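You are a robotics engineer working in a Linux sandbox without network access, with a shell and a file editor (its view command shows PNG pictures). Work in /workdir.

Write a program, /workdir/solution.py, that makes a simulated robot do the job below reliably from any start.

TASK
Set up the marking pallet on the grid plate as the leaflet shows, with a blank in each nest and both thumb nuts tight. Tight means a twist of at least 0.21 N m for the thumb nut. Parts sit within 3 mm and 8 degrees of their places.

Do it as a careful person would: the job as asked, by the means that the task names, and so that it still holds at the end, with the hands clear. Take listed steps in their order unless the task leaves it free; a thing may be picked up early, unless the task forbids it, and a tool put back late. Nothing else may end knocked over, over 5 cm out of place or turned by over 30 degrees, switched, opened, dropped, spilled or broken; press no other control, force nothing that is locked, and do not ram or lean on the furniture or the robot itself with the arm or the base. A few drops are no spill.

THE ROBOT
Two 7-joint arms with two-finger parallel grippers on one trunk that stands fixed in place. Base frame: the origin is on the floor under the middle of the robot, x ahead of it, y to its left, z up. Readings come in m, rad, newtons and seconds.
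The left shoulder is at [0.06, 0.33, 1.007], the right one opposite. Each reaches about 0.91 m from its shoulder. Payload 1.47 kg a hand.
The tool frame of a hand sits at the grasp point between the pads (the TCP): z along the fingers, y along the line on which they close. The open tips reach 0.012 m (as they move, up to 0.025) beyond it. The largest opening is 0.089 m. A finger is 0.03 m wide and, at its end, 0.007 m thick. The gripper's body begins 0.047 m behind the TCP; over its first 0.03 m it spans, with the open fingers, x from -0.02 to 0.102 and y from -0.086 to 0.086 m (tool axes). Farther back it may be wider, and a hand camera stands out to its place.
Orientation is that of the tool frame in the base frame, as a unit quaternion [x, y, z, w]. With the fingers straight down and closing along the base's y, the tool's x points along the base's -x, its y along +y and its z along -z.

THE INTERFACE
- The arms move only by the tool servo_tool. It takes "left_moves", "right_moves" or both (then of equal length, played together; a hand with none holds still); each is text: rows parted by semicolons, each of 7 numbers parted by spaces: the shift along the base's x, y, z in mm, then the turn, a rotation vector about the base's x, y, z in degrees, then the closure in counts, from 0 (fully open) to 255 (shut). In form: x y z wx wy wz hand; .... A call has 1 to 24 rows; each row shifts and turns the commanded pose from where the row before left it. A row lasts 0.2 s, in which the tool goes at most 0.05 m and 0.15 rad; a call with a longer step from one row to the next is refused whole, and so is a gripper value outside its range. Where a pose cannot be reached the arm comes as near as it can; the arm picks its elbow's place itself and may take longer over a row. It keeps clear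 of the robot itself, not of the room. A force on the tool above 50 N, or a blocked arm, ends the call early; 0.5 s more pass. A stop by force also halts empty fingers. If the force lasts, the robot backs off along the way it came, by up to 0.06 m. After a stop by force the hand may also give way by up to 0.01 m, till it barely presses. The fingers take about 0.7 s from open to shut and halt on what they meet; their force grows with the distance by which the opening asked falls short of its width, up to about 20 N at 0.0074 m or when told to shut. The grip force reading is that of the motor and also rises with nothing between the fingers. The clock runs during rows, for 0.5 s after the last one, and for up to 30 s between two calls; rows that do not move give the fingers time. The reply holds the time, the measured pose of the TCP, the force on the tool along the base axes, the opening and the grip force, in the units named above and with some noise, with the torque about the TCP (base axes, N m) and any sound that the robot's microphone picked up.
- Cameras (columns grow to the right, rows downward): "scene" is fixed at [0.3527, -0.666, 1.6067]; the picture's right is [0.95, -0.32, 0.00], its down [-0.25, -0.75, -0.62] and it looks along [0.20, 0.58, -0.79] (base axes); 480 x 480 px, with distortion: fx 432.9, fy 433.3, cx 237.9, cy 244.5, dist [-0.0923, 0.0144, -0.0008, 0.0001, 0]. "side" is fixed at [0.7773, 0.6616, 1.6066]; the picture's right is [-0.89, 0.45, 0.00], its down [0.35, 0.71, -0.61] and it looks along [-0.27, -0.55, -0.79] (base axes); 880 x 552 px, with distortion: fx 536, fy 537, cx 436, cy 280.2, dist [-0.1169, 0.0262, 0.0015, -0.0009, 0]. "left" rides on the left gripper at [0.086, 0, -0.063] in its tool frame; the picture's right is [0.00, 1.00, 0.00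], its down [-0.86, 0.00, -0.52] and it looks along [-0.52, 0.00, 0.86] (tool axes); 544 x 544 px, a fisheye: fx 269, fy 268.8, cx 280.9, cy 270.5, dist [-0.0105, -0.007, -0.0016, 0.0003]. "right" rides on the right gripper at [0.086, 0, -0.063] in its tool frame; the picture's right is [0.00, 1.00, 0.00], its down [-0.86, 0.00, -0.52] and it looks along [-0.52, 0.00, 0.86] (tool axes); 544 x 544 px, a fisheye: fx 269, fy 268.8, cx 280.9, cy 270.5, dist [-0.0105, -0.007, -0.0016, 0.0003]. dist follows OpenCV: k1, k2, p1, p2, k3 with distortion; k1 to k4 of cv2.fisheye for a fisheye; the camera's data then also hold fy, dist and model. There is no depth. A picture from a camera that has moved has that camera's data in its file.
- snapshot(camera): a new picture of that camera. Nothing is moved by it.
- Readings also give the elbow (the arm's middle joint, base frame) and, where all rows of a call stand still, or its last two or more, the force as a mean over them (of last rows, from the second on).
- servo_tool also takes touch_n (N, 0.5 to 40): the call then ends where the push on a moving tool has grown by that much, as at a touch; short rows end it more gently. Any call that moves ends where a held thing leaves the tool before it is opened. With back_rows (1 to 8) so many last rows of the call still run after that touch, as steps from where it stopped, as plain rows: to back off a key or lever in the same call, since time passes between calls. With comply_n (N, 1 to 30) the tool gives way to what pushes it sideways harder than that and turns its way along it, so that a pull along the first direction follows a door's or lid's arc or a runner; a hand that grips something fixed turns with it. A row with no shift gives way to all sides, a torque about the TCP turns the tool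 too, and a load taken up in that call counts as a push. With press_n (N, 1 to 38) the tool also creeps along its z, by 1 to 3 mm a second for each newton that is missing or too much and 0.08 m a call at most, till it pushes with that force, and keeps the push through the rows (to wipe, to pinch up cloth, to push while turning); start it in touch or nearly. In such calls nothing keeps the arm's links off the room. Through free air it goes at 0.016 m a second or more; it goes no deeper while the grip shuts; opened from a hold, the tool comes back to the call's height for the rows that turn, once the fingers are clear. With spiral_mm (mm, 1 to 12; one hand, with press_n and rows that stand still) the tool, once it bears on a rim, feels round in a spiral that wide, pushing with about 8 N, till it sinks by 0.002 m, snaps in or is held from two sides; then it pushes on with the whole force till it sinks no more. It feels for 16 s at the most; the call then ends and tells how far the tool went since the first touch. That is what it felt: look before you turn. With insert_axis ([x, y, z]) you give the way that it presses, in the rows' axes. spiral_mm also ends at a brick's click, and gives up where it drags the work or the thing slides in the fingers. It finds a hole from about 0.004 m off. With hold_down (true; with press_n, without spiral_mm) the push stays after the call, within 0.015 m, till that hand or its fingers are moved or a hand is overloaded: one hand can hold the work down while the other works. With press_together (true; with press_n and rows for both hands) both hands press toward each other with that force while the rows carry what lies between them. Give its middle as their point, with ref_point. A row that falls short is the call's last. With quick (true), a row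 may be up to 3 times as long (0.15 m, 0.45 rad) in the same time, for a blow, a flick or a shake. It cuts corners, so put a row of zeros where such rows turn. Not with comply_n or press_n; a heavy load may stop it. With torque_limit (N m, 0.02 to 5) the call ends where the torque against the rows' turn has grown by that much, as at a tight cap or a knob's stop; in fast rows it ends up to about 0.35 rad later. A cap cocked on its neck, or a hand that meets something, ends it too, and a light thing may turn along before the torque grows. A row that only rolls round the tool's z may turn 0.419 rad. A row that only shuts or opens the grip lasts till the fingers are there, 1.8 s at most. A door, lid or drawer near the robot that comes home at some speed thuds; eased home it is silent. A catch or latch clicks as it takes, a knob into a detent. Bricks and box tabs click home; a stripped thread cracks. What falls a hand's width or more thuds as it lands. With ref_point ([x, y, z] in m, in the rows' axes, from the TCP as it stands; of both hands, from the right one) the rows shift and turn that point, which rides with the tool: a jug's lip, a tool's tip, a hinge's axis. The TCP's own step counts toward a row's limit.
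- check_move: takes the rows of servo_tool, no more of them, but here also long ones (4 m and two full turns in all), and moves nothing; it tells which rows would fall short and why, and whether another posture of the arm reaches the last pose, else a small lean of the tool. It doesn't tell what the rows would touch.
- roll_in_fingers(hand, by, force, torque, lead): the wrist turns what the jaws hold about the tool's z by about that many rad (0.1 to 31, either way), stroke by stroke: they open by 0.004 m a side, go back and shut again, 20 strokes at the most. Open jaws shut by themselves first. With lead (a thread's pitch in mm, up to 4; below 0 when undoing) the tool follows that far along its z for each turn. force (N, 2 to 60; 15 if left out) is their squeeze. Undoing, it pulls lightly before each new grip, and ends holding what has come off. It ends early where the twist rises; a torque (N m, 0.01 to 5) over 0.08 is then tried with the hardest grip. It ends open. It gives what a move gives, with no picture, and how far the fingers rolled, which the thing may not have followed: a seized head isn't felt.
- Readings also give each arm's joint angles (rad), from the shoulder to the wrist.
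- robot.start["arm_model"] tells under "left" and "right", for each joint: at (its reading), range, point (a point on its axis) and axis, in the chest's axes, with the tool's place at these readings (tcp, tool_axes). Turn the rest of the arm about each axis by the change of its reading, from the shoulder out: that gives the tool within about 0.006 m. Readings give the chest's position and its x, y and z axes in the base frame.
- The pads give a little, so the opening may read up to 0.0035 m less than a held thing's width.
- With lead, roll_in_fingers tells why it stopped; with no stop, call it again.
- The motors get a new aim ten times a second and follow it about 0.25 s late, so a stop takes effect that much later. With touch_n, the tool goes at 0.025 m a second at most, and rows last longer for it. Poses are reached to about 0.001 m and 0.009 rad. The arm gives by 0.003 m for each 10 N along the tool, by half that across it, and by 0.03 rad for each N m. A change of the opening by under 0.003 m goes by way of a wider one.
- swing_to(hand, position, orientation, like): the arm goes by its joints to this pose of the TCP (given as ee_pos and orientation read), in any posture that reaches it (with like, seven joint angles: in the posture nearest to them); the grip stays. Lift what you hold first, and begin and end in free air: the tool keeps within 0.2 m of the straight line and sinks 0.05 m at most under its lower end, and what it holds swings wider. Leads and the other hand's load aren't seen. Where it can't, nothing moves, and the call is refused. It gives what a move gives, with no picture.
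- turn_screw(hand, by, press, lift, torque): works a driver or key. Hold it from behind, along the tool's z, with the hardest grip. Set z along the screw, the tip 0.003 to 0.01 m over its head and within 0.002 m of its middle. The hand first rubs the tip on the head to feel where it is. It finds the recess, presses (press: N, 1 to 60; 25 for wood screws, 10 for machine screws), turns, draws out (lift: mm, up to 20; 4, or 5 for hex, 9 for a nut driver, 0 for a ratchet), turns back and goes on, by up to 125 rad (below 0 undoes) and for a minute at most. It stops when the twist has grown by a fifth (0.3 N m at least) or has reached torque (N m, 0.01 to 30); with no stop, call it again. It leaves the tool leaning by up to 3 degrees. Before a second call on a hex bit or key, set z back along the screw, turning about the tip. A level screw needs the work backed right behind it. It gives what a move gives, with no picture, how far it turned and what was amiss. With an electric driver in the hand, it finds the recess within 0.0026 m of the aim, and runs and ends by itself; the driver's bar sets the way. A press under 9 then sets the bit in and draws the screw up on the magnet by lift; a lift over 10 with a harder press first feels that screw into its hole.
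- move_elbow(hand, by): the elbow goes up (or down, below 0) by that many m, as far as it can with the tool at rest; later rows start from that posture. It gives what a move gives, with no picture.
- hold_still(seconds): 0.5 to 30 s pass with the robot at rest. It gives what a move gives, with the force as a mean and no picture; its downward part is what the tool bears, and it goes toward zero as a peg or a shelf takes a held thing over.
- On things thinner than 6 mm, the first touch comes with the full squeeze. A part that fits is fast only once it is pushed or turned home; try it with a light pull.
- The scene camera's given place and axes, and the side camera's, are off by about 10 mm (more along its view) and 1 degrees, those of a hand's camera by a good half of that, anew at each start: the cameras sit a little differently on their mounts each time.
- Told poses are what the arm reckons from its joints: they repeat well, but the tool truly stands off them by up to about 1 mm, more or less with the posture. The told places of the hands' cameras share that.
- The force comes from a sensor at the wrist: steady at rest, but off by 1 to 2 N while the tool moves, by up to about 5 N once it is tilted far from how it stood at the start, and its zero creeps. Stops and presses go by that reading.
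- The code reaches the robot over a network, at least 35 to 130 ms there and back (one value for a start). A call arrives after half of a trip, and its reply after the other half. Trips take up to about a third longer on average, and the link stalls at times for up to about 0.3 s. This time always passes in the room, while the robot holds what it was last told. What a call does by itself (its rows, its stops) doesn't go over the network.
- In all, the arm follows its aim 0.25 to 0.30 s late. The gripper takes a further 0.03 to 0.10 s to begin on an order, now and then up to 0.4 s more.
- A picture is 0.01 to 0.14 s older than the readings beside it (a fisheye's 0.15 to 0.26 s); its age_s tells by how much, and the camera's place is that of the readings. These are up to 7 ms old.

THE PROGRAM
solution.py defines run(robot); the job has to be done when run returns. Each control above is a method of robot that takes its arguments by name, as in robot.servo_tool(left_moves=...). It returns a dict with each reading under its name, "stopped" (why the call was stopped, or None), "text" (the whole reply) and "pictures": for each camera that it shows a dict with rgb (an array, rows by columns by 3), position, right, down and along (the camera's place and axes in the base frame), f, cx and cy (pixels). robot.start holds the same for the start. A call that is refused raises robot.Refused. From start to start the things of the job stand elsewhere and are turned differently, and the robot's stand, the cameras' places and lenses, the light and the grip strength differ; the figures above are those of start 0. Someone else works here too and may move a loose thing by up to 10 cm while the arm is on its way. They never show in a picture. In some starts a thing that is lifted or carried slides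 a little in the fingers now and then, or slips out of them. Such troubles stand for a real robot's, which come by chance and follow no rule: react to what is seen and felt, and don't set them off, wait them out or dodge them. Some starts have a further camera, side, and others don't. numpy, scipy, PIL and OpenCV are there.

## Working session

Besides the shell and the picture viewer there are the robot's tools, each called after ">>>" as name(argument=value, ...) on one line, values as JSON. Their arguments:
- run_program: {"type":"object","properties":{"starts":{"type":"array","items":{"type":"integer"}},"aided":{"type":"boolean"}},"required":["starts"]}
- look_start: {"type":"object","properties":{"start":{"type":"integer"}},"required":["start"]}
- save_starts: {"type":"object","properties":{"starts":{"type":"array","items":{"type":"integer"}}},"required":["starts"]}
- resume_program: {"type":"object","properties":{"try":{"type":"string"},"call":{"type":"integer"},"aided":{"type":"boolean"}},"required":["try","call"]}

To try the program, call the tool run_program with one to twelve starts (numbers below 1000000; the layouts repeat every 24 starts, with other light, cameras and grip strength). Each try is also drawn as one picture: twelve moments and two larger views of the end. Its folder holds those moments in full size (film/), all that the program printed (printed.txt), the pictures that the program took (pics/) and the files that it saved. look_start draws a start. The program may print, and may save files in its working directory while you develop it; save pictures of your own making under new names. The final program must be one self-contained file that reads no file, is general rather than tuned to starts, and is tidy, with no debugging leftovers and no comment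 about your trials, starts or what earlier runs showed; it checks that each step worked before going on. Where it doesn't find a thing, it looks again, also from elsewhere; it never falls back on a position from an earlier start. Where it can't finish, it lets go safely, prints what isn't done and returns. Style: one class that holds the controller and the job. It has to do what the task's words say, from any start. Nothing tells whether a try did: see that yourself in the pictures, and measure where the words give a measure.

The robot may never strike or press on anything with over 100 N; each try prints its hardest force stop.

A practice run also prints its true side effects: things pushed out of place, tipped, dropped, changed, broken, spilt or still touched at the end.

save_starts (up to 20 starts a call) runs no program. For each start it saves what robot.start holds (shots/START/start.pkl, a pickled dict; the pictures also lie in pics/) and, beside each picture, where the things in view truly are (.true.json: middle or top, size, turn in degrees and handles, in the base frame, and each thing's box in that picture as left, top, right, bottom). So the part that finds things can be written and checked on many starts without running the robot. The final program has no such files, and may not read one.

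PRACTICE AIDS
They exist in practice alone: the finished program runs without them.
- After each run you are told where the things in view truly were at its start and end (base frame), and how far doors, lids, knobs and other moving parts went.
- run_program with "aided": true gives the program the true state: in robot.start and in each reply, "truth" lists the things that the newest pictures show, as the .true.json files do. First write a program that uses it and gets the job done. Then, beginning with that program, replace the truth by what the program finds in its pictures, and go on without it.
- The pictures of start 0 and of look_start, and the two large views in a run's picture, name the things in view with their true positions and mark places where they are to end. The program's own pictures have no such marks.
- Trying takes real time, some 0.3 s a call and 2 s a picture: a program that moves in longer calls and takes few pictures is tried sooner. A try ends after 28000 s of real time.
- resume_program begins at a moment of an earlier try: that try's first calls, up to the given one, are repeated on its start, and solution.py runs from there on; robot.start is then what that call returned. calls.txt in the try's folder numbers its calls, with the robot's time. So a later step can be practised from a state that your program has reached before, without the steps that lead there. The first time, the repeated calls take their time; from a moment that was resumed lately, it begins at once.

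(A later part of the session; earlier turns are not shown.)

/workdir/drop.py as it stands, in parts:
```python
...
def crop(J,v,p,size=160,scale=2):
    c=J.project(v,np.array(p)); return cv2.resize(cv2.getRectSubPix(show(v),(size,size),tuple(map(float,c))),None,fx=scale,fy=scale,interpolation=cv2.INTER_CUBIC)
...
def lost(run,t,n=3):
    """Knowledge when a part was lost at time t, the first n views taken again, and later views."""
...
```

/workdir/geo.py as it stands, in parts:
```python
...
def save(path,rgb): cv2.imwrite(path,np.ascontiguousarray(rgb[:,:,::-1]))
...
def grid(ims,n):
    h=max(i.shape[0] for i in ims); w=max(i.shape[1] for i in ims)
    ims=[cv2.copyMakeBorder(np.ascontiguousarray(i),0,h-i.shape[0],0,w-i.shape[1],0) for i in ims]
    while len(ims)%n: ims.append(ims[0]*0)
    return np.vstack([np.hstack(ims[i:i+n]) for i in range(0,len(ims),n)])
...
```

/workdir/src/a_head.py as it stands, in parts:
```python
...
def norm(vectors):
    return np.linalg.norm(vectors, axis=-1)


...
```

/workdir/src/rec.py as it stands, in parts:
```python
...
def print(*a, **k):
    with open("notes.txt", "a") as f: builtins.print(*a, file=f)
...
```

```bash
cd /workdir; cat ep.py drop.py t29.py tr.py; python ep.py 022_start9:990:1500 | cut -c1-190 | head -120
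```

```text
import sys,glob,re
for a in sys.argv[1:]:
    d,lo,hi=a.split(':'); t=0; print('==',a); last=''
    for l in open(glob.glob('runs/'+d)[0]+'/notes.txt'):
        w=l.split()
        if w and w[0].isdigit(): t=int(w[0])
        if float(lo)<=t<=float(hi) and w and not re.match(r' *\d+ +(==|again|plate|nest|stroke|range|PUT|seeds)',l) and not l.startswith(('  File','    ','Trace')):
            l=re.sub(r' +',' ',l.strip()).replace('tilt/twist ','').replace('the fingers ','')
            if 'check:' in l: l=l[:110]
            print(l[:150])
from dev import *
import os,time
def state(run,t):
    """The program's knowledge at the last checkpoint before time t, and all views."""
    d=glob.glob('runs/'+run)[0]; J=PalletJob(); V=views_of(d,J); L=readlog(d)
    n=max(k for k in (int(f.split('_')[-1][:-4]) for f in glob.glob(d+'/state_*.pkl')) if max(r.get('time_s',0) for _,_,r,_ in L[:k+1])<=t)
    vars(J).update(pickle.load(open(f'{d}/state_{n}.pkl','rb'))); J.clutter=J.clutter.repeat(4,0).repeat(4,1)
    part=next(p for p in J.parts if not p.seated); part.was=part.pose; part.pose=None
    return J,V,part
def crop(J,v,p,size=160,scale=2):
    c=J.project(v,np.array(p)); return cv2.resize(cv2.getRectSubPix(show(v),(size,size),tuple(map(float,c))),None,fx=scale,fy=scale,interpolation=cv2.INTER_CUBIC)
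exec('class X:\n'+open('src/i_survey.py').read()); PalletJob.candidates=X.candidates; PalletJob.neighbours=X.neighbours
def lost(run,t,n=3):
    """Knowledge when a part was lost at time t, the first n views taken again, and later views."""
    d=glob.glob('runs/'+run)[0]; J=PalletJob(); V=views_of(d,J)
    f=min(glob.glob(d+'/lost_*.pkl'),key=lambda f:abs(float(f.split('_')[-1][:-4])-t)); t=float(f.split('_')[-1][:-4])
    vars(J).update(pickle.load(open(f,'rb'))); J.clutter=pickle.load(open(glob.glob(d+'/state_*.pkl')[0],'rb'))['clutter'].repeat(4,0).repeat(4,1)
    F=pickle.load(open(d+'/first.pkl','rb')); part=max((p for p in J.parts if p.pose is None),key=lambda p:[q is p for q in J.parts].index(True))
    W=[]; later=[v for v in V if v.t>t+.5]
    for v in later:
        o=min(F,key=lambda o:np.abs(o.tool-v.tool).sum())
        if np.abs(o.tool-v.tool).sum()<.05 and len(W)<n: v.old=o; v.news=J.compare(v,o); W.append(v)
    return J,part,W,later
from drop import *
ims=[]
for a in sys.argv[1:]:
    run,t=a.split(':'); J,part,W,L=lost(run,float(t)); J.new_views=J.blank_out(W); t0=time.time()
    S,A=J.seeds(W,part.kind,J.things(),fallen=True); print(a,(S[:4]/MM).round().tolist(),A[:4].round(2))
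    C=J.blank_out([v for v in L if v.news is None and v.t>W[-1].t][:2])
    F=J.candidates(part,C,S[0],S[:2])
    print('   ',round(time.time()-t0),[(round(float(f.merit),2),f.tumbled,(apply(f.pose,KINDS[part.kind].middle)/MM).round().tolist(),round(np.arccos(f.pose[2,2])/DEG)) for f in F[:3]])
    if F:
        part.pose=J.levelled(part.kind,F[0].pose); part.tumbled=F[0].tumbled; J.new_views=[]; t0=time.time()
        try: m=J.plan(part); print('    plan',m.hand,round(m.cost,1),m.width,J.stance(m.hand,m.ends[0].tool)[3:]/DEG,round(time.time()-t0))
        except LookupError as e: print('   ',e)
    for v in W[:1]:
        im=show(v); n=unpack(v.news)[...,None]; ims.append((im*(1-.7*n)+.7*n*np.array([255,0,0])).astype(np.uint8))
save('v/a.png',grid(ims,3))
from dev import *
def traces(d):
    out=[]
    with open(d+'/trace.pkl','rb') as f:
        while True:
            try: out.append(pickle.load(f))
            except Exception: break
    J=PalletJob(); V=views_of(d,J)
    for t in out:
        t['view']=min((v for v in V if v.hand==t['hand']),key=lambda v:np.abs(v.tool-t['tool']).sum()+1e-7*abs(v.t-t['t']))
        t['things']=[Record(kind=k,pose=p) for k,p in t['things']]
    J.mount=out[-1]['mount']
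    return J,[Record(**t) for t in out]
if __name__=='__main__':
    ims=[]
    for spec in sys.argv[3:]:
        d,tags,lo,hi=spec.split(':'); J,T=traces(glob.glob(f'runs/{d}')[0])
        for t in T:
            if t.tag in tags.split(',') and float(lo)<=t.t+.5<=float(hi)+1:
                im=draw(J,t.view,[(t.kind,t.place)],float(sys.argv[1]),crop=int(sys.argv[2]) or None,others=[o for o in t.things if o.kind!=t.kind and t.tag!='held'])
                cv2.putText(im,f'{d[4:]} {t.tag} {t.t:.0f}',(3,14),0,.45,(255,255,0),1); ims.append(im)
    save('v/a.png',grid(ims,max(1,min(len(ims),1650//ims[0].shape[1]))))
== 022_start9:990:1500
1000 candidate [745.3 264.6 747. ] up 1.0 False 1.17 1.17
1000 PICK hexagon nest left [20. 29.9] cost 3.9 gap 0.016 at [745.3 264.6 740. ]
1004 see hexagon nest [0.1 0.2] -0.1 merit 0.74
1009 shut 50.1 miss [ 0.8 -0.4 0. ] grip 27.8
1015 held [ 0.2 -0.2 22.8 2.9] foot [-0.5 -0.1] support 0.71 506 merit 0.71
1019 touch [0. 0.] [ 0.6 -0.1 0.6]
1021 press 0.6 [ 0.7 -0.4 0.5] F [-1.3 2.5 8.6]
1024 seat hexagon nest [ 0.6 -0.6 -5.6] support 0.77 411 merit 0.79
1024 PICK round blank left [0. 0.8] cost 2.4 gap 0.016 at [495.9 206.6 740. ]
1028 see round blank [-0.1 0.1] 0.0 merit 0.87
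1033 shut 35.6 miss [ 0. -0.5 -0.3] grip 28.3
1038 held [-0.3 -0.1 -1.8 0. ] foot [-0.3 0. ] support 0.87 128 merit 0.72
1041 touch [0. 0.] [ 0.5 -0. 7.2]
1045 touch [ 1.1 -0.7] [ 0.5 -0.4 7.3]
1048 touch [-1.1 0.7] [ 0. -0.5 7.3]
1052 touch [0.7 1.1] [ 0.9 -0.4 7. ]
1056 touch [-0.7 -1.1] [ 0.7 -0.7 7.2]
1060 touch [ 2.2 -1.3] [ 0.5 -0.9 7.1]
1063 touch [-2.2 1.3] [ 0.8 -0.1 6.9]
round blank: it did not go in.
1068 held [-0.3 -0.1 1.4 0. ] foot [-0.3 0.1] support 0.86 128 merit 0.67
1071 touch [0. 0.] [ 0.2 -0.4 7.1]
1075 touch [ 1.1 -0.7] [ 0.5 -0.2 7.3]
1078 touch [-1.1 0.7] [ 0.8 -0.1 7.4]
1082 touch [0.7 1.1] [ 1.1 -1.1 7.3]
1086 touch [-0.7 -1.1] [ 0.4 -0.8 7.3]
1090 touch [ 2.2 -1.3] [ 1. -0.6 7.1]
1094 touch [-2.2 1.3] [0.9 0.4 7.4]
round blank: it did not go in.
1102 down [541.5 221.5 740. ] 1.0 0.0 [ 0.3 -0.7 2.6]
1105 PICK round blank left [ 0. -2.3] cost 2.4 gap 0.016 at [541.5 221.5 740. ]
1108 see round blank [-0. -0.6] 0.0 merit 0.87
1112 shut 36.1 miss [ 0.2 0.1 -0.5] grip 28.0
1117 held [ 0. -0.1 2.6 0. ] foot [-0.1 -0.1] support 0.87 128 merit 0.69
1120 touch [0. 0.] [-0.1 -0.4 7.4]
1124 touch [ 1.1 -0.7] [0.6 0. 7.3]
1128 touch [-1.1 0.7] [ 0.8 -0.3 7. ]
1131 touch [0.7 1.1] [0.3 0.3 7.4]
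1135 touch [-0.7 -1.1] [ 1.1 -0.4 7.2]
1139 touch [ 2.2 -1.3] [ 0.5 -0.3 7.3]
1143 touch [-2.2 1.3] [ 0.4 -0.8 7.3]
round blank: it did not go in.
1147 held [-0. -0.1 -2.3 0. ] foot [-0. -0.1] support 0.88 128 merit 0.7
1150 touch [0. 0.] [ 0. -0. 7.]
1154 touch [ 1.1 -0.7] [ 0.7 -0.6 7. ]
1158 touch [-1.1 0.7] [-0. -0.2 7.2]
1161 touch [0.7 1.1] [ 1.4 -0.3 7.1]
1165 touch [-0.7 -1.1] [ 0.7 -0.2 7.3]
1169 touch [ 2.2 -1.3] [ 1. -0.8 6.9]
1173 touch [-2.2 1.3] [ 0.1 -0.5 6.9]
round blank: it did not go in.
1181 down [541.5 221.5 740. ] 1.0 0.0 [ 0.9 -0.5 0.2]
1184 PICK round blank left [ 0. -2.3] cost 2.4 gap 0.016 at [541.5 221.5 740. ]
1186 see round blank [ 0.8 -0.3] 0.0 merit 0.87
1191 shut 36.1 miss [-0.6 -0.4 0. ] grip 27.9
1196 held [0.6 0.1 3.7 0. ] foot [ 0.4 -0.2] support 0.93 119 merit 0.69
1199 touch [0. 0.] [ 0.3 -0.5 7. ]
1203 touch [ 1.1 -0.7] [ 0.1 -0.7 7.1]
1206 touch [-1.1 0.7] [ 0.3 -1.1 7.1]
1210 touch [0.7 1.1] [ 0.9 -0.9 7.1]
1214 touch [-0.7 -1.1] [ 1. -0.5 7. ]
1218 touch [ 2.2 -1.3] [-0.1 0.4 7.2]
1221 touch [-2.2 1.3] [ 1.1 -0.6 7.1]
round blank: it did not go in.
1226 held [0.6 0. 3.4 0. ] foot [ 0.4 -0.2] support 0.91 119 merit 0.64
1229 touch [0. 0.] [ 1. -0. 7.4]
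1233 touch [ 1.1 -0.7] [ 0. -0.8 7.1]
1236 touch [-1.1 0.7] [ 1.1 -0.5 7.2]
1240 touch [0.7 1.1] [1.2 0.6 7.1]
1244 touch [-0.7 -1.1] [ 0.2 -1.2 7. ]
1248 touch [ 2.2 -1.3] [ 0.4 -0.6 7.1]
1251 touch [-2.2 1.3] [0.8 0.3 7. ]
round blank: it did not go in.
1260 down [541.5 221.5 740. ] 1.0 0.0 [0.6 0.9 1.1]
1263 PICK round blank left [ 0. -2.3] cost 2.4 gap 0.016 at [541.5 221.5 740. ]
1265 see round blank [1.3 1. ] 0.0 merit 0.87
1270 shut 36.1 miss [ 0.1 0. -0.3] grip 28.3
1274 held [ 0.3 -0.1 -1.1 0. ] foot [ 0.2 -0.3] support 0.91 128 merit 0.73
1278 touch [0. 0.] [ 0.7 -0.4 6.8]
1281 touch [ 1.1 -0.7] [ 0.2 -0.3 7. ]
1285 touch [-1.1 0.7] [ 1.4 -0.3 7.2]
1289 touch [0.7 1.1] [ 1. -0.1 7.1]
1292 touch [-0.7 -1.1] [ 0.9 -0.4 7. ]
1296 touch [ 2.2 -1.3] [1.3 0.1 7.1]
1300 touch [-2.2 1.3] [1.3 0.2 7.2]
round blank: it did not go in.
1304 held [ 0.3 -0.1 -0.6 0. ] foot [ 0.2 -0.2] support 0.89 128 merit 0.69
1307 touch [0. 0.] [0.3 0.1 7.1]
1311 touch [ 1.1 -0.7] [ 1.3 -0.7 7.1]
1315 touch [-1.1 0.7] [1.5 0.4 7.1]
1319 touch [0.7 1.1] [ 0.7 -0.7 7.1]
1322 touch [-0.7 -1.1] [-0.4 0.3 6.9]
1326 touch [ 2.2 -1.3] [-0. -0.5 7.1]
1330 touch [-2.2 1.3] [ 0.3 -0.5 6.9]
round blank: it did not go in.
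1338 down [541.5 221.5 740. ] 1.0 0.0 [ 0.1 1. -0.3]
1341 PICK round blank left [ 0. -2.3] cost 2.4 gap 0.016 at [541.5 221.5 740. ]
1343 see round blank [0.5 1.3] 0.0 merit 0.87
1348 shut 36.1 miss [ 0.1 -0.4 0. ] grip 28.6
1352 held [-0.4 -0.1 -0.2 0. ] foot [-0.4 0.1] support 0.9 128 merit 0.72
1356 touch [0. 0.] [ 0.2 -0.3 7.1]
1359 touch [ 1.1 -0.7] [ 0.4 -0.4 7. ]
1363 touch [-1.1 0.7] [ 0.4 -0.3 7.1]
1367 touch [0.7 1.1] [0.1 0.1 7.1]
1371 touch [-0.7 -1.1] [ 0.4 -0.7 7.4]
1374 touch [ 2.2 -1.3] [ 0.2 -0.1 7.4]
1378 touch [-2.2 1.3] [ 1.3 -0.9 7.2]
round blank: it did not go in.
1382 held [-0.4 -0.1 -0.4 0. ] foot [-0.4 0.1] support 0.88 128 merit 0.73
1386 touch [0. 0.] [ 0.7 -0.2 7.3]
1389 touch [ 1.1 -0.7] [0.3 0.2 7.2]
1393 touch [-1.1 0.7] [ 0.7 -0.7 7.1]
1397 touch [0.7 1.1] [ 1.2 -0.5 7.1]
1400 touch [-0.7 -1.1] [-0.3 -0.5 7.2]
1404 touch [ 2.2 -1.3] [ 0.1 -0.1 7.1]
1408 touch [-2.2 1.3] [ 0. -0.4 7.3]
round blank: it did not go in.
FAILED round blank too many attempts failed
1417 down [541.5 221.5 740. ] 1.0 0.0 [0. 0.1 0.1]
```

```bash
cd /workdir; grep -n "round nest" runs/022_start9/notes.txt | cut -c1-170 | head -20; python ep.py 022_start9:600:990 | grep -v touch | cut -c1-150 | head -60; python tr.py 1.0 0 022_start9:nest:1030:1045 022_start9:seat:1020:1030
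```

```text
3:  78 round nest False [0.82, 0.13]
218: 785 PICK round nest left tilt/twist [ 0. -7.] cost 3.0 gap 0.016  at [605.5 389.1 740. ]
219: 794   see round nest [ 0.3 -0.3] -0.0 merit 0.94
221: 801 DROP round nest 8 14
222:round nest: it slipped out of the fingers.
229: 844 PICK round nest left tilt/twist [10.   2.9] cost 3.2 gap 0.016  at [657.1 187.1 740. ]
230: 846   see round nest [-0.   0.1] 0.0 merit 0.6
232: 856 PUT round nest tilt/twist [10.  24.9] gap 0.004 joints [ 0.   0.9  0.7  1.2 -0.7  1.   0.8]
238: 865   seat round nest [ 0.6 -0.8 -6.4] support 0.57 358 merit 0.49
== 022_start9:600:990
606 see target [-0.4 1.2] 2.0 merit 0.61
612 shut 19.6 miss [ 0.1 -0.8 0.4] grip 28.0
621 down [545.5 269.5 740. ] 1.0 0.0 [-0.2 -0.3 0.9]
623 PICK target left [0. 7.2] cost 2.4 gap 0.016 at [545.5 269.5 740. ]
626 see target [-1. -0.5] 0.0 merit 0.75
631 shut 19.6 miss [-0.4 0.2 -0.6] grip 28.0
636 held [ 0.2 -0. 16.9 0. ] foot [-0.5 0.1] support 0.74 151 merit 0.64
642 press 0.1 [ 0.1 -0.1 0. ] F [-5.6 2.7 10.4]
645 seat target [ 0.8 -0.1 0. ] support 0.89 131 merit 0.77
645 PICK target right [ 0. -0.8] cost 2.3 gap 0.016 at [ 531.7 -449.6 740. ]
654 see target [-0.2 0.6] 0.0 merit 0.77
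658 shut 19.6 miss [-0.1 -0. -0.3] grip 27.9
660 DROP target 10 12
target: it slipped out of the fingers.
664 TRUTH [[0.622, -0.218, 0.75]] trail [[627.0, -166.0], [532.0, -449.0]]
695 candidate [ 621.7 -218.5 750. ] up 0.0 False 0.96 0.97
695 PICK target right [ 0. 17.6] cost 41.6 gap 0.016 stage at [ 628.2 -230.3 750. ]
698 see target [-0.2 -0.2] -1.5 merit 0.66
703 shut 27.2 miss [-0. -0.2 -0.2] grip 27.5
711 down [ 687. -254.5 750. ] 0.0 0.0 [ 0.1 0.1 -0.2]
714 TRUTH [[0.674, -0.255, 0.75]] trail [[687.0, -254.0]]
740 candidate [ 673.7 -254.8 750. ] up 0.0 False 0.95 0.99
740 PICK target right [55. -7.] cost 12.8 gap 0.016 stage at [ 687.2 -254.8 750. ]
744 see target [-0.4 0.3] 0.2 merit 0.55
750 shut 19.6 miss [ 0.4 -0.2 0.3] grip 27.7
760 down [ 673.5 -254.5 740. ] 1.0 0.0 [ 0.5 -1. 0.3]
764 PICK target right [ 0. -7.] cost 2.0 gap 0.016 at [ 673.5 -254.5 740. ]
768 see target [-0.2 0.1] 0.0 merit 0.76
773 shut 19.6 miss [-0.5 -0.2 -0.3] grip 27.1
777 held [-0.2 -0.3 5.1 0. ] foot [-0.3 -0.4] support 0.77 151 merit 0.68
782 press 0.2 [ 0.4 -0.2 0.1] F [-4.1 -1. 10.5]
785 seat target [0.4 0.1 0. ] support 0.91 130 merit 0.79
785 PICK round nest left [ 0. -7.] cost 3.0 gap 0.016 at [605.5 389.1 740. ]
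794 see round nest [ 0.3 -0.3] -0.0 merit 0.94
800 shut 50.4 miss [ 0.5 -0. 0.5] grip 28.4
801 DROP round nest 8 14
round nest: it slipped out of the fingers.
807 TRUTH [[0.657, 0.187, 0.747]] trail [[668.0, 35.0], [606.0, 389.0]]
844 candidate [657.1 187.1 747. ] up 1.0 False 1.02 1.02
844 PICK round nest left [10. 2.9] cost 3.2 gap 0.016 at [657.1 187.1 740. ]
846 see round nest [-0. 0.1] 0.0 merit 0.6
851 shut 50.1 miss [ 0.7 -0. 0.3] grip 28.8
856 held [-0.3 -0.2 7.6 1.9] foot [-0.5 -0.2] support 0.6 396 merit 0.55
862 press -0.1 [ 0.5 -0.8 -0.1] F [-1.4 1.5 10.1]
865 seat round nest [ 0.6 -0.8 -6.4] support 0.57 358 merit 0.49
865 PICK oblong nest left [ 10. -53.1] cost 1.5 gap 0.016 at [734.6 377.7 740. ]
869 see oblong nest [0.2 0.2] -0.1 merit 0.9
874 shut 50.1 miss [ 0.4 -0.1 -0.1] grip 28.3
876 DROP oblong nest 12 16
oblong nest: it slipped out of the fingers.
881 TRUTH [[0.78, 0.091, 0.747]] trail [[668.0, -42.0], [735.0, 378.0]]
918 candidate [779.3 90.7 747.3] up 1.0 True 0.8 1.26
918 PICK oblong nest left [ 20. -32.6] cost 11.0 gap 0.016 stage at [779.3 90.7 740.3]
922 see oblong nest [ 0.3 -0.3] 0.1 merit 0.91
926 shut 50.1 miss [ 0.1 -0.2 -0.6] grip 27.7
934 down [709.5 169.5 740. ] 1.0 0.0 [ 0. -0.1 0.7]
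937 PICK oblong nest left [10. 14.] cost 1.5 gap 0.016 at [709.5 169.5 740. ]
939 see oblong nest [-0.6 0.4] 0.2 merit 0.92
944 shut 50.1 miss [ 0.4 -0.1 0.4] grip 27.6
```

View /workdir/v/a.png

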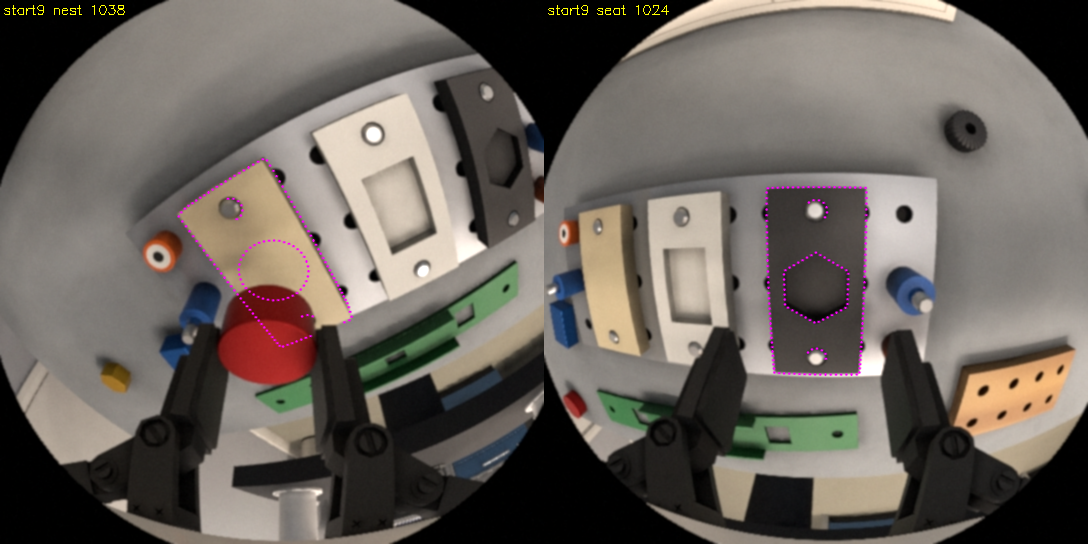

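```bash
cd /workdir; python ep.py 022_start9:1420:1900 | grep -v touch | cut -c1-130 | tail -32; python ep.py 022_start4:455:870 | grep -v "touch\|held\|press" | cut -c1-130 | head -50
```

```text
1525 see mask [-0.3 0.3] 0.1 merit 0.72
1531 shut 44.0 miss [-0.4 0.3 0.4] grip 27.4
1532 DROP mask 1 8
mask: it slipped out of the fingers.
1536 TRUTH [[0.525, -0.007, 0.749]] trail [[668.0, -42.0], [525.0, -7.0]]
1596 candidate [527.6 -38.9 749. ] up 1.0 False 0.61 0.6
1596 PICK mask right [ 0. 62.8] cost 1.1 gap 0.016 at [527.6 -38.9 740. ]
1606 see mask [ 0.3 -0. ] 0.4 merit 0.36
1611 shut 44.0 miss [-0. -0.1 -0.5] grip 27.7
1615 held [ 0.3 -0.1 7.7 -8.8] foot [0.1 0.1] support 0.32 951 merit 0.23
1620 press 5.6 [1.1 0.4 5.5] F [-1.3 -0.4 8.4]
1624 seat mask [-0.9 -0.6 4.9] support 0.28 849 merit 0.24
1624 PICK nut right [10. 5.9] cost 5.8 gap 0.016 stage at [ 768. -216.2 740. ]
1629 see nut [-0.3 0.4] 0.0 merit 0.51
1634 shut 28.0 miss [ 0. 0. -0.7] grip 28.0
1642 down [541.5 -74.5 740. ] 1.0 0.0 [ 0.3 0.4 -0.2]
1644 PICK nut left [ 0. -5.] cost 2.3 gap 0.016 at [541.5 -74.5 740. ]
1656 see nut [-0.2 0.8] 0.0 merit 0.74
1660 shut 28.0 miss [-0.3 0.3 -0.4] grip 27.4
1666 held [ 0.3 -0.1 4.4 0. ] foot [0.1 0.1] support 0.53 106 merit 0.47
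nut: it did not go in.
1672 held [ 0.3 -0.1 3.9 0. ] foot [0.1 0.1] support 0.53 105 merit 0.5
nut: it did not go in.
1683 down [665.5 177.5 740. ] 1.0 0.0 [-0.5 0.1 -0.1]
1686 PICK nut left [ 0. -0.9] cost 2.0 gap 0.016 at [665.5 177.5 740. ]
1688 see nut [-0.6 0.3] 0.0 merit 0.67
1693 shut 27.2 miss [ 0.5 -0.2 -0.7] grip 27.5
1698 held [ 0.7 -0. 6. 0. ] foot [0.3 0.4] support 0.51 100 merit 0.5
LookupError: end of test
Giving up: end of test.
Not done: round blank, nut
END 1709.4
== 022_start4:455:870
464 seat spacer [0.7 0.4 0. ] support 0.94 60 merit 0.66
464 PICK spacer right [20. 6.1] cost 2.7 gap 0.016 at [761. -18.1 740. ]
475 see spacer [ 0.1 -0.1] 0.0 merit 0.75
481 shut 19.5 miss [-1.1 -0.2 -0.2] grip 28.2
483 DROP spacer 2 7
spacer: it slipped out of the fingers.
487 TRUTH [] trail [[662.0, 63.0], [761.0, -18.0]]
509 candidate [747.1 -52.3 750. ] up 0.0 False 1.18 1.21
509 PICK spacer left [ 55. -33.] cost 10.4 gap 0.016 stage at [740.5 -40.3 750. ]
522 see spacer [0.2 0.4] 0.0 merit 0.73
spacer: met something on the way down.
526 PICK spacer right [15. 6.8] cost 41.7 gap 0.016 stage at [740.7 -39.9 750. ]
541 see spacer [-0.1 -0. ] 0.1 merit 0.73
546 shut 27.2 miss [ 0.1 -0.7 0.5] grip 27.9
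554 down [569.4 18.6 750. ] 0.0 0.0 [-0.1 0.3 0.3]
557 TRUTH [] trail [[569.0, 19.0]]
579 candidate [556. 23.5 750. ] up 0.0 False 1.17 1.19
579 PICK spacer right [-0. 24.8] cost 40.4 gap 0.016 stage at [544.1 30.3 750. ]
584 see spacer [0.4 0.7] -0.6 merit 0.72
589 shut 27.2 miss [-0.3 -0.4 0. ] grip 28.0
596 down [569.4 18.6 750. ] 0.0 0.0 [ 0.7 0.5 -0.1]
599 TRUTH [] trail [[569.0, 19.0]]
622 candidate [557.5 24.8 750. ] up 0.0 False 1.16 1.19
622 PICK spacer right [-0. 24.2] cost 40.4 gap 0.016 stage at [545.6 31.8 750. ]
627 see spacer [0.3 0.4] 0.2 merit 0.74
632 shut 27.2 miss [ 0.1 -0.2 0.1] grip 27.8
639 down [569.4 18.6 750. ] 0.0 0.0 [ 0.1 -0.1 -0.1]
642 TRUTH [] trail [[569.0, 19.0]]
665 candidate [557.3 24.6 750. ] up 0.0 False 1.17 1.21
665 PICK spacer right [-0. 24.6] cost 40.4 gap 0.016 stage at [545.3 31.5 750. ]
670 see spacer [0.2 0.9] -0.3 merit 0.71
676 shut 27.2 miss [ 0.5 -0.2 0.3] grip 27.7
683 down [569.4 18.6 750. ] 0.0 0.0 [0.3 0.1 0. ]
686 TRUTH [] trail [[569.0, 19.0]]
710 candidate [557.5 24.9 750. ] up 0.0 False 1.19 1.21
710 PICK spacer right [-0. 24.5] cost 40.4 gap 0.016 stage at [545.6 31.8 750. ]
715 see spacer [0.4 1. ] -0.1 merit 0.72
720 shut 27.2 miss [-0.1 0.3 0.8] grip 27.4
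727 down [569.4 18.6 750. ] 0.0 0.0 [-0.1 -0.5 -0.3]
730 TRUTH [] trail [[569.0, 19.0]]
753 candidate [557.5 24.4 750. ] up 0.0 False 1.17 1.2
753 PICK spacer right [-0. 24.5] cost 40.4 gap 0.016 stage at [545.5 31.3 750. ]
758 see spacer [0.1 0.2] 1.3 merit 0.73
763 shut 27.5 miss [-0.1 -0.4 0.3] grip 28.4
770 down [569.4 18.6 750. ] 0.0 0.0 [-0.1 0.1 -0. ]
773 TRUTH [] trail [[569.0, 19.0]]
795 candidate [556.9 25.4 750. ] up 0.0 False 1.2 1.23
795 PICK spacer right [ 55. -67.9] cost 11.7 gap 0.01 stage at [545.1 32.3 750. ]
800 see spacer [-0.3 -1. ] 0.1 merit 0.76
```

```bash
cd /workdir; python ep.py 022_start3:1110:1390 | grep -v "touch\|held\|press" | cut -c1-130 | head -40; grep -n "press" runs/022_start4/notes.txt | head -12 | cut -c1-120; python ds.py 022 | cut -c1-260
```

```text
== 022_start3:1110:1390
1116 PICK nut right [ 0. -1.] cost 2.0 gap 0.016 at [ 609.5 -320.4 740. ]
1120 see nut [-1. 0.2] 0.0 merit 0.6
1125 shut 27.9 miss [ 0.2 -0.1 -0.7] grip 19.6
1126 DROP nut 15 20
nut: it slipped out of the fingers.
1133 TRUTH [] trail [[470.0, 161.0], [608.0, -320.0]]
1330 candidate [539.6 30. 807.4] up 0.0 False 0.6 0.61
1330 PICK nut left [62. 58.9] cost 13.7 gap 0.016 stage at [533.3 27. 807.4]
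1336 see nut [0.1 1.1] -1.0 merit 0.68
1341 shut 27.3 miss [ 0.3 -0. -0.2] grip 19.6
1351 down [589.5 237.5 750. ] 1.0 -0.01 [ 0.4 0.5 -4.6]
1354 PICK nut left [ 0. -5.1] cost 1.9 gap 0.016 at [589.5 237.5 740. ]
1357 see nut [-2. 1.7] 0.0 merit 0.66
1363 shut 27.9 miss [ 0.6 0.1 -0.1] grip 19.7
Not done: pin, pin
END 1378.8
37: 204   press -0.3 [ 0.2 -0.2 -0.5] F [-5.8  1.  11.1]
48: 225   press 12.1 [ 0.2 -0.1 -0.1] F [-3.9  0.4  6.3]
49: 226   press -0.1 [ 0.3 -0.2 -0.2] F [-6.7  0.7 10.6]
60: 248   press -0.0 [ 0.4 -0.4 -0.2] F [-5.6  1.4 10.5]
88: 363   press 12.5 [ 2.7 -0.4 12.5] F [-3.7  0.9  9.8]
92: 376   press -0.2 [ 0.8 -0.7 -0.3] F [-4.8  3.4 10.7]
103: 405   press -0.1 [ 0.8  0.2 -0.3] F [-4.  -4.4 10.8]
114: 427   press -0.3 [ 0.8  0.4 -0.4] F [-3.7 -4.7  9.4]
125: 458   press 31.9 [ 0.3  0.5 15.3] F [-0.3  0.  -0.4]
126: 460   press 15.3 [ 0.4  0.4 -0.1] F [-2.5  0.3  3.8]
127: 461   press -0.1 [ 0.4  0.3 -0.1] F [-6.4  0.5 10.3]
216: 843   press 32.2 [ 0.6 -0.3 32. ] F [-3.1  2.1 10.7]
start12 ok×10 pin@220+174 Sc  | pin@490+134 Sw  | oblong nest@1091+200 S 
start14 ok×7 pin@153+160 Sw  | oblong blank@1000+275 S FAIL search cut short | nut@1366+69 w 
start16 ok×7 round nest@543+68 w 
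start17 ok×7 pin@289+166 Scm FAIL too many attempts failed | target@594+145 Sw  | hexagon nest@911+165 Sc  | oblong blank@1098+230 Sw 
start20 ok×4 pin@275+474 SSSmmmmmmwcm FAIL too many attempts failed | target@844+53 S FAIL no arm can grip it | hexagon nest@1034+257 Sc  | round blank@1291+175 S FAIL no arm can grip it | hexagon blank@1575+1368 Swwwwwcwc FAIL search cut short
start22 ok×5 round nest@664+288 S FAIL search cut short
start3 ok×8 pin@219+114 S FAIL too many attempts failed | nut@1116+263 S 
start4 ok×5 spacer@464+396 Sm  | hexagon nest@1149+578 Sccc FAIL search cut short
start6 ok×6 pin@157+157 Sm  | round blank@718+56 S FAIL no arm can grip it
start9 ok×8 pin@168+172 S  | round blank@1024+396 iiiiiiiiii FAIL too many attempts failed | nut@1624+80 ii 
84 drops 11 failed
```

```bash
cd /workdir; python tr.py 2.0 200 022_start20:candidate:880:900 022_start20:candidate:1440:1470 022_start6:candidate:760:780 022_start4:candidate:1190:1300 022_start14:candidate:1000:1100; for d in runs/020* runs/022*; do awk '/ press /{p=$0} / seat /{if(p!=""){print FILENAME, p, $3,$4; p=""}}' $d/notes.txt; done | sed 's/\[/ /; s/\]/ /' | awk '{if ($7>1.6||$7<-1.6) print}' | cut -c1-140
```

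```text
runs/020_start133/notes.txt  518   press 3.7  -0.  -0.1  3.7  F [-4.3  2.9  8.2] mask [
runs/020_start142/notes.txt  437   press 6.4  4.7 1.7 5.9  F [ 0.1 -1.   9.6] target [0.1
runs/020_start142/notes.txt  614   press 2.1  -0.3  0.2  2.1  F [-5.5  1.8  8.3] mask [
runs/022_start3/notes.txt  434   press -1.0   0.4 -0.1 -2.   F [-2.6 -0.3  6.9] pin [-0.
runs/022_start9/notes.txt 1620   press 5.6  1.1 0.4 5.5  F [-1.3 -0.4  8.4] mask [-0.9
```

View /workdir/v/a.png

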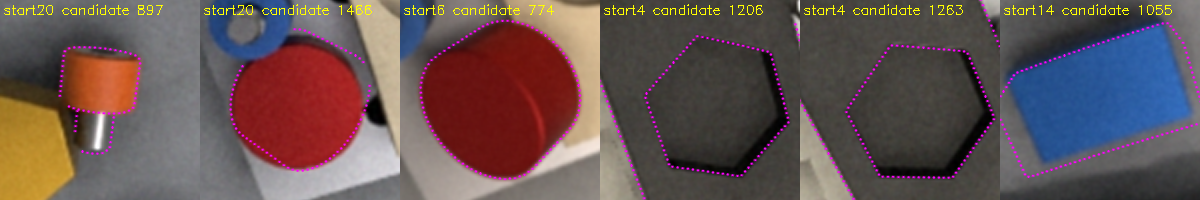

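```bash
cd /workdir; python tr.py 1.0 0 022_start20:candidate:880:900 022_start20:candidate:1440:1470 022_start6:candidate:760:780 022_start4:candidate:1190:1230 022_start4:see:1190:1230 022_start14:candidate:1000:1100; python ep.py 022_start4:1149:1400 022_start14:1000:1100 022_start22:660:760 | cut -c1-140
```

```text
== 022_start4:1149:1400
1149 seat oblong nest [ 0.9 0.2 -3. ] support 0.83 380 merit 0.52
1149 PICK hexagon nest left [ 0. -7.4] cost 3.2 gap 0.016 at [775.7 418.8 740. ]
1153 see hexagon nest [-0.4 -0.2] -0.1 merit 0.6
1159 shut 50.0 miss [-0. 0.6 -0.3] grip 28.1
1160 DROP hexagon nest 12 13
hexagon nest: it slipped out of the fingers.
1166 TRUTH [[0.684, 0.144, 0.775]] trail [[662.0, 114.0], [775.0, 419.0]]
1206 candidate [683.9 145. 774.5] up 0.95 True 0.74 0.8
1206 PICK hexagon nest left [ 9.3 16.7] cost 5.8 gap 0.016 stage at [683.9 145. 767.5]
1210 see hexagon nest [-0.1 0.2] 0.2 merit 0.39
1215 shut 22.5 miss [-4.9 6.6 7.7] grip 26.5
hexagon nest: did not close on it.
1218 TRUTH [[0.691, 0.141, 0.775]] trail [[684.0, 145.0]]
1263 candidate [690.9 142. 775. ] up 0.96 True 0.37 0.78
1322 PICK hexagon nest left [-0. 24.] cost 5.3 gap 0.016 stage at [691.2 142. 768.1]
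1328 see hexagon nest [-0.5 -0.1] 0.4 merit 0.33
1332 shut 20.5 miss [-4.6 10.5 7.4] grip 28.0
hexagon nest: did not close on it.
1337 TRUTH [[0.698, 0.142, 0.775]] trail [[691.0, 142.0]]
1379 candidate [697.6 142.9 774.5] up 0.94 True 0.41 0.82
== 022_start14:1000:1100
1000 seat round blank [0.9 0.4 0. ] support 0.91 63 merit 0.64
1000 PICK oblong blank left [ 10. -13.2] cost 1.6 gap 0.016 at [771.8 291.1 740. ]
1004 see oblong blank [ 0.1 -0.3] 0.8 merit 0.82
1008 shut 44.0 miss [-0.3 -0.7 -0.1] grip 28.0
1010 DROP oblong blank 8 13
oblong blank: it slipped out of the fingers.
1015 TRUTH [[0.757, 0.188, 0.75]] trail [[648.0, 140.0], [772.0, 291.0]]
1055 candidate [759.5 186.7 768. ] up 0.0 False 0.45 0.36
== 022_start22:660:760
661 press 0.0 [0.9 0.3 0. ] F [-7.3 -2.9 9.9]
664 seat target [0.2 0.3 0. ] support 0.93 107 merit 0.78
664 PICK round nest left [ 0. 73.8] cost 2.6 gap 0.016 at [611.7 343.2 740. ]
674 see round nest [ 0.2 -0.1] -0.2 merit 0.93
679 shut 50.0 miss [-0.2 0.1 -0.6] grip 23.7
680 DROP round nest 10 12
round nest: it slipped out of the fingers.
686 TRUTH [[0.718, 0.208, 0.785]] trail [[732.0, 182.0], [612.0, 343.0]]
```

View /workdir/v/a.png

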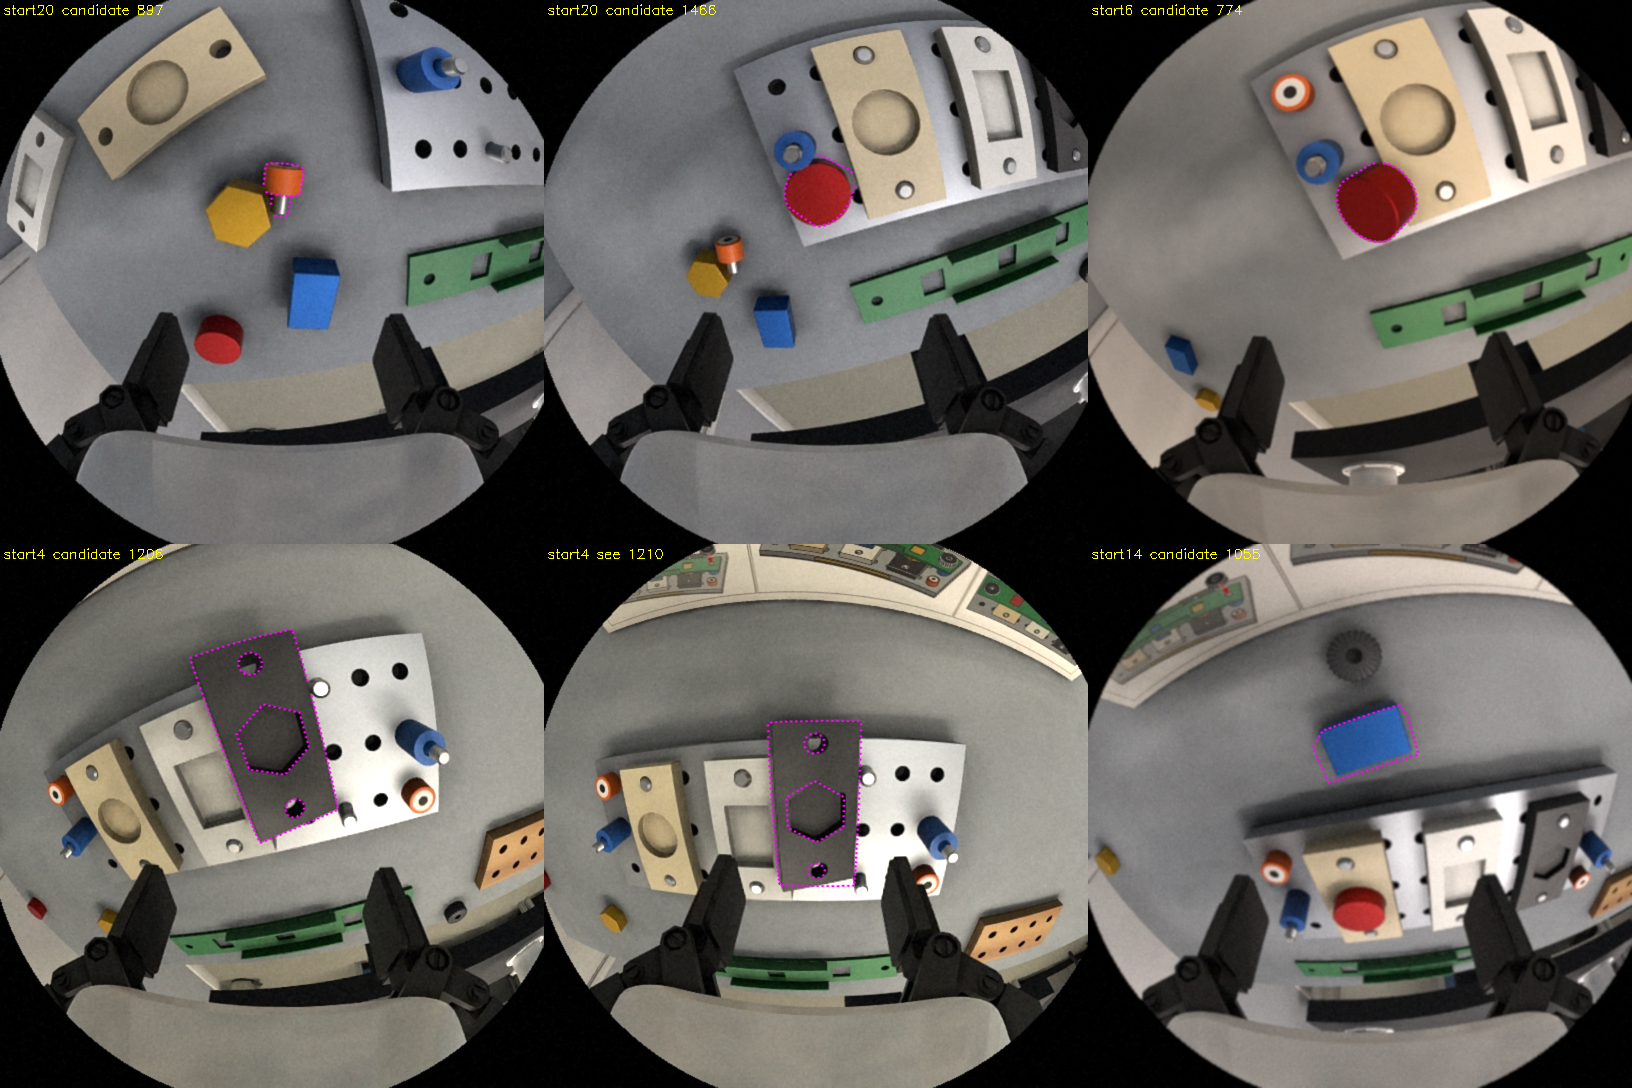

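```bash
cd /workdir; cat > fe.py <<'E'
import glob,re,sys,numpy as np
n=0
for d in sorted(glob.glob('runs/%s_*'%sys.argv[1])):
    T=None
    for l in open(d+'/notes.txt'):
        if 'TRUTH' in l: T=eval(l.split('TRUTH')[1].split('trail')[0]); t0=l.split()[0]; C=[]
        if 'candidate' in l and T is not None:
            v=[float(x) for x in re.findall(r'-?\d+\.?\d*',l.split('candidate')[1])]; C.append((v[-1],v[:3],v[3],'True' in l))
        if 'PICK' in l and T and C:
            c=max(C); e=min((np.array(c[1])-1000*np.array(t) for t in T),key=np.linalg.norm); n+=1
            if np.linalg.norm(e)>2.5: print(d[5:],t0,' '.join(l.split()[2:4]),e.round(),'up',c[2],c[3],'merit',c[0],len(C))
            T=None
print(n)
E
python fe.py 022; python tr.py 1.0 360 022_start20:candidate:300:345 022_start20:see:380:420 022_start20:see:1560:1600; cp v/a.png v/b.png; python - <<'E'
from drop import *
J,part,W,L=lost('022_start22',686); ims=[]
for v in [v for v in L if v.news is None][:2]: ims.append(crop(J,v,(.718,.208,.785),360,1))
J,part,W,L=lost('022_start3',1133,20)
for v in [v for v in L if v.t>1315][:2]: ims.append(crop(J,v,(.5396,.030,.807),360,1))
b=cv2.imread('v/b.png')[...,::-1]; a=grid(ims,4); w=max(a.shape[1],b.shape[1])
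save('v/a.png',np.vstack([np.pad(x,((0,0),(0,w-x.shape[1]),(0,0))) for x in (b,a)]))
E
python ep.py 022_start20:275:480 | grep -v "shut\|held" | cut -c1-120
```

```text
022_start12 234 pin right [-5. -0.  0.] up 0.94 True merit 0.35 2
022_start12 328 pin right [-3.  2.  0.] up 0.0 False merit 0.52 1
022_start14 168 pin left [6. 0. 0.] up 0.0 False merit 0.65 1
022_start14 232 pin right [2. 2. 0.] up 0.0 False merit 0.72 1
022_start14 1015 hexagon blank [-2. -2. 13.] up 0.91 True merit 0.44 4
022_start16 123 pin left [-2.  3.  0.] up 0.0 False merit 0.52 1
022_start17 619 target left [-0. -0.  7.] up 0.0 False merit 0.66 1
022_start17 1113 oblong blank [-0.  4.  7.] up 0.53 True merit 0.6 1
022_start20 116 pin right [2. 2. 0.] up 0.0 False merit 0.61 1
022_start20 321 pin right [5. 1. 0.] up 0.0 False merit 0.69 1
022_start20 380 pin right [-189.  -12.    5.] up 0.0 False merit 0.33 3
022_start20 546 pin right [-194.   14.   10.] up 0.0 False merit 0.36 4
022_start20 644 pin right [-195.   13.    7.] up 0.0 False merit 0.43 6
022_start20 1310 oblong blank [ 0. -1.  3.] up 0.66 True merit 0.66 2
022_start20 1590 hexagon blank [ 4.  0. 10.] up 0.34 True merit 0.6 1
022_start20 1642 hexagon blank [2. 2. 6.] up 0.0 False merit 0.6 2
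022_start20 1773 hexagon blank [2. 2. 6.] up 0.0 False merit 0.59 2
022_start20 1908 hexagon blank [2. 3. 8.] up 0.17 True merit 0.55 2
022_start20 2046 hexagon blank [2. 3. 6.] up 0.0 False merit 0.6 2
022_start20 2182 hexagon blank [2. 2. 8.] up 0.24 True merit 0.57 2
022_start20 2323 hexagon blank [ 5. -2.  6.] up 0.0 False merit 0.66 5
022_start20 2515 hexagon blank [ 2. -2.  8.] up 0.74 True merit 0.64 2
022_start22 236 pin right [5. 1. 0.] up 0.0 False merit 0.67 1
022_start3 144 pin right [6. 1. 0.] up 0.0 False merit 0.64 1
022_start4 120 pin left [4. 2. 0.] up 0.0 False merit 0.59 2
022_start4 268 pin left [ 3. -2.  0.] up 0.0 False merit 0.48 2
022_start6 172 pin right [ 4.  2. -3.] up 0.0 False merit 0.49 1
022_start9 1536 mask right [  3. -32.   0.] up 1.0 False merit 0.6 1
99
== 022_start20:275:480
275 seat pin [-0.1 0. 0. ] support 0.87 41 merit 0.52
275 PICK pin right [0. 1.3] cost 1.5 gap 0.016 at [ 690.1 -344.6 740. ]
279 see pin [0.2 0.2] 0.0 merit 0.5
pin: it slipped out of the fingers.
285 TRUTH [[0.689, -0.347, 0.745]] trail [[690.0, -344.0], [690.0, -344.0]]
305 candidate [ 690.5 -348.5 745. ] up 0.0 False 0.63 0.65
305 PICK pin right [62. 60.3] cost 12.3 gap 0.016 stage at [ 682.3 -361.1 745. ]
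310 see pin [-1.8 0.3] -1.4 merit 0.38
316 DROP pin 13 15
pin: it slipped out of the fingers.
321 TRUTH [[0.634, -0.311, 0.745]] trail [[626.0, -298.0], [681.0, -361.0]]
344 candidate [ 639.4 -309.7 745. ] up 0.0 False 0.65 0.69
344 PICK pin right [ 62. -87.1] cost 12.2 gap 0.016 stage at [ 637.6 -294.8 745. ]
349 see pin [-0.4 -0.2] 1.7 merit 0.43
365 down [ 637.5 -286.5 740. ] 1.0 0.0 [ 0.5 -0.1 1.3]
368 PICK pin right [ 0. -4.3] cost 1.5 gap 0.016 at [ 637.5 -286.5 740. ]
371 see pin [ 1.9 -1.5] 0.0 merit 0.52
pin: it slipped out of the fingers.
380 TRUTH [[0.738, -0.237, 0.745]] trail [[658.0, -76.0], [639.0, -288.0]]
402 candidate [ 549.1 -248.5 750.3] up 0.0 False 0.33 0.33
404 candidate [ 529.1 -234.7 754.1] up 0.0 False 0.23 0.23
445 candidate [ 522.3 -224.8 755.9] up 0.0 False 0.15 0.15
445 PICK pin right [62. 82.8] cost 14.3 gap 0.016 stage at [ 548.9 -263.5 750.3]
458 see pin [ 1.7 -0.3] 0.5 merit 0.41
pin: met something on the way down.
462 PICK pin right [ 55. -101.9] cost 14.3 gap 0.016 stage at [ 550.6 -263.8 750.3]
471 see pin [-0.1 1. ] 1.8 merit 0.33
pin: met something on the way down.
475 PICK pin right [-28. 80.8] cost 14.7 gap 0.016 stage at [ 550.5 -262.9 750.3]
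```

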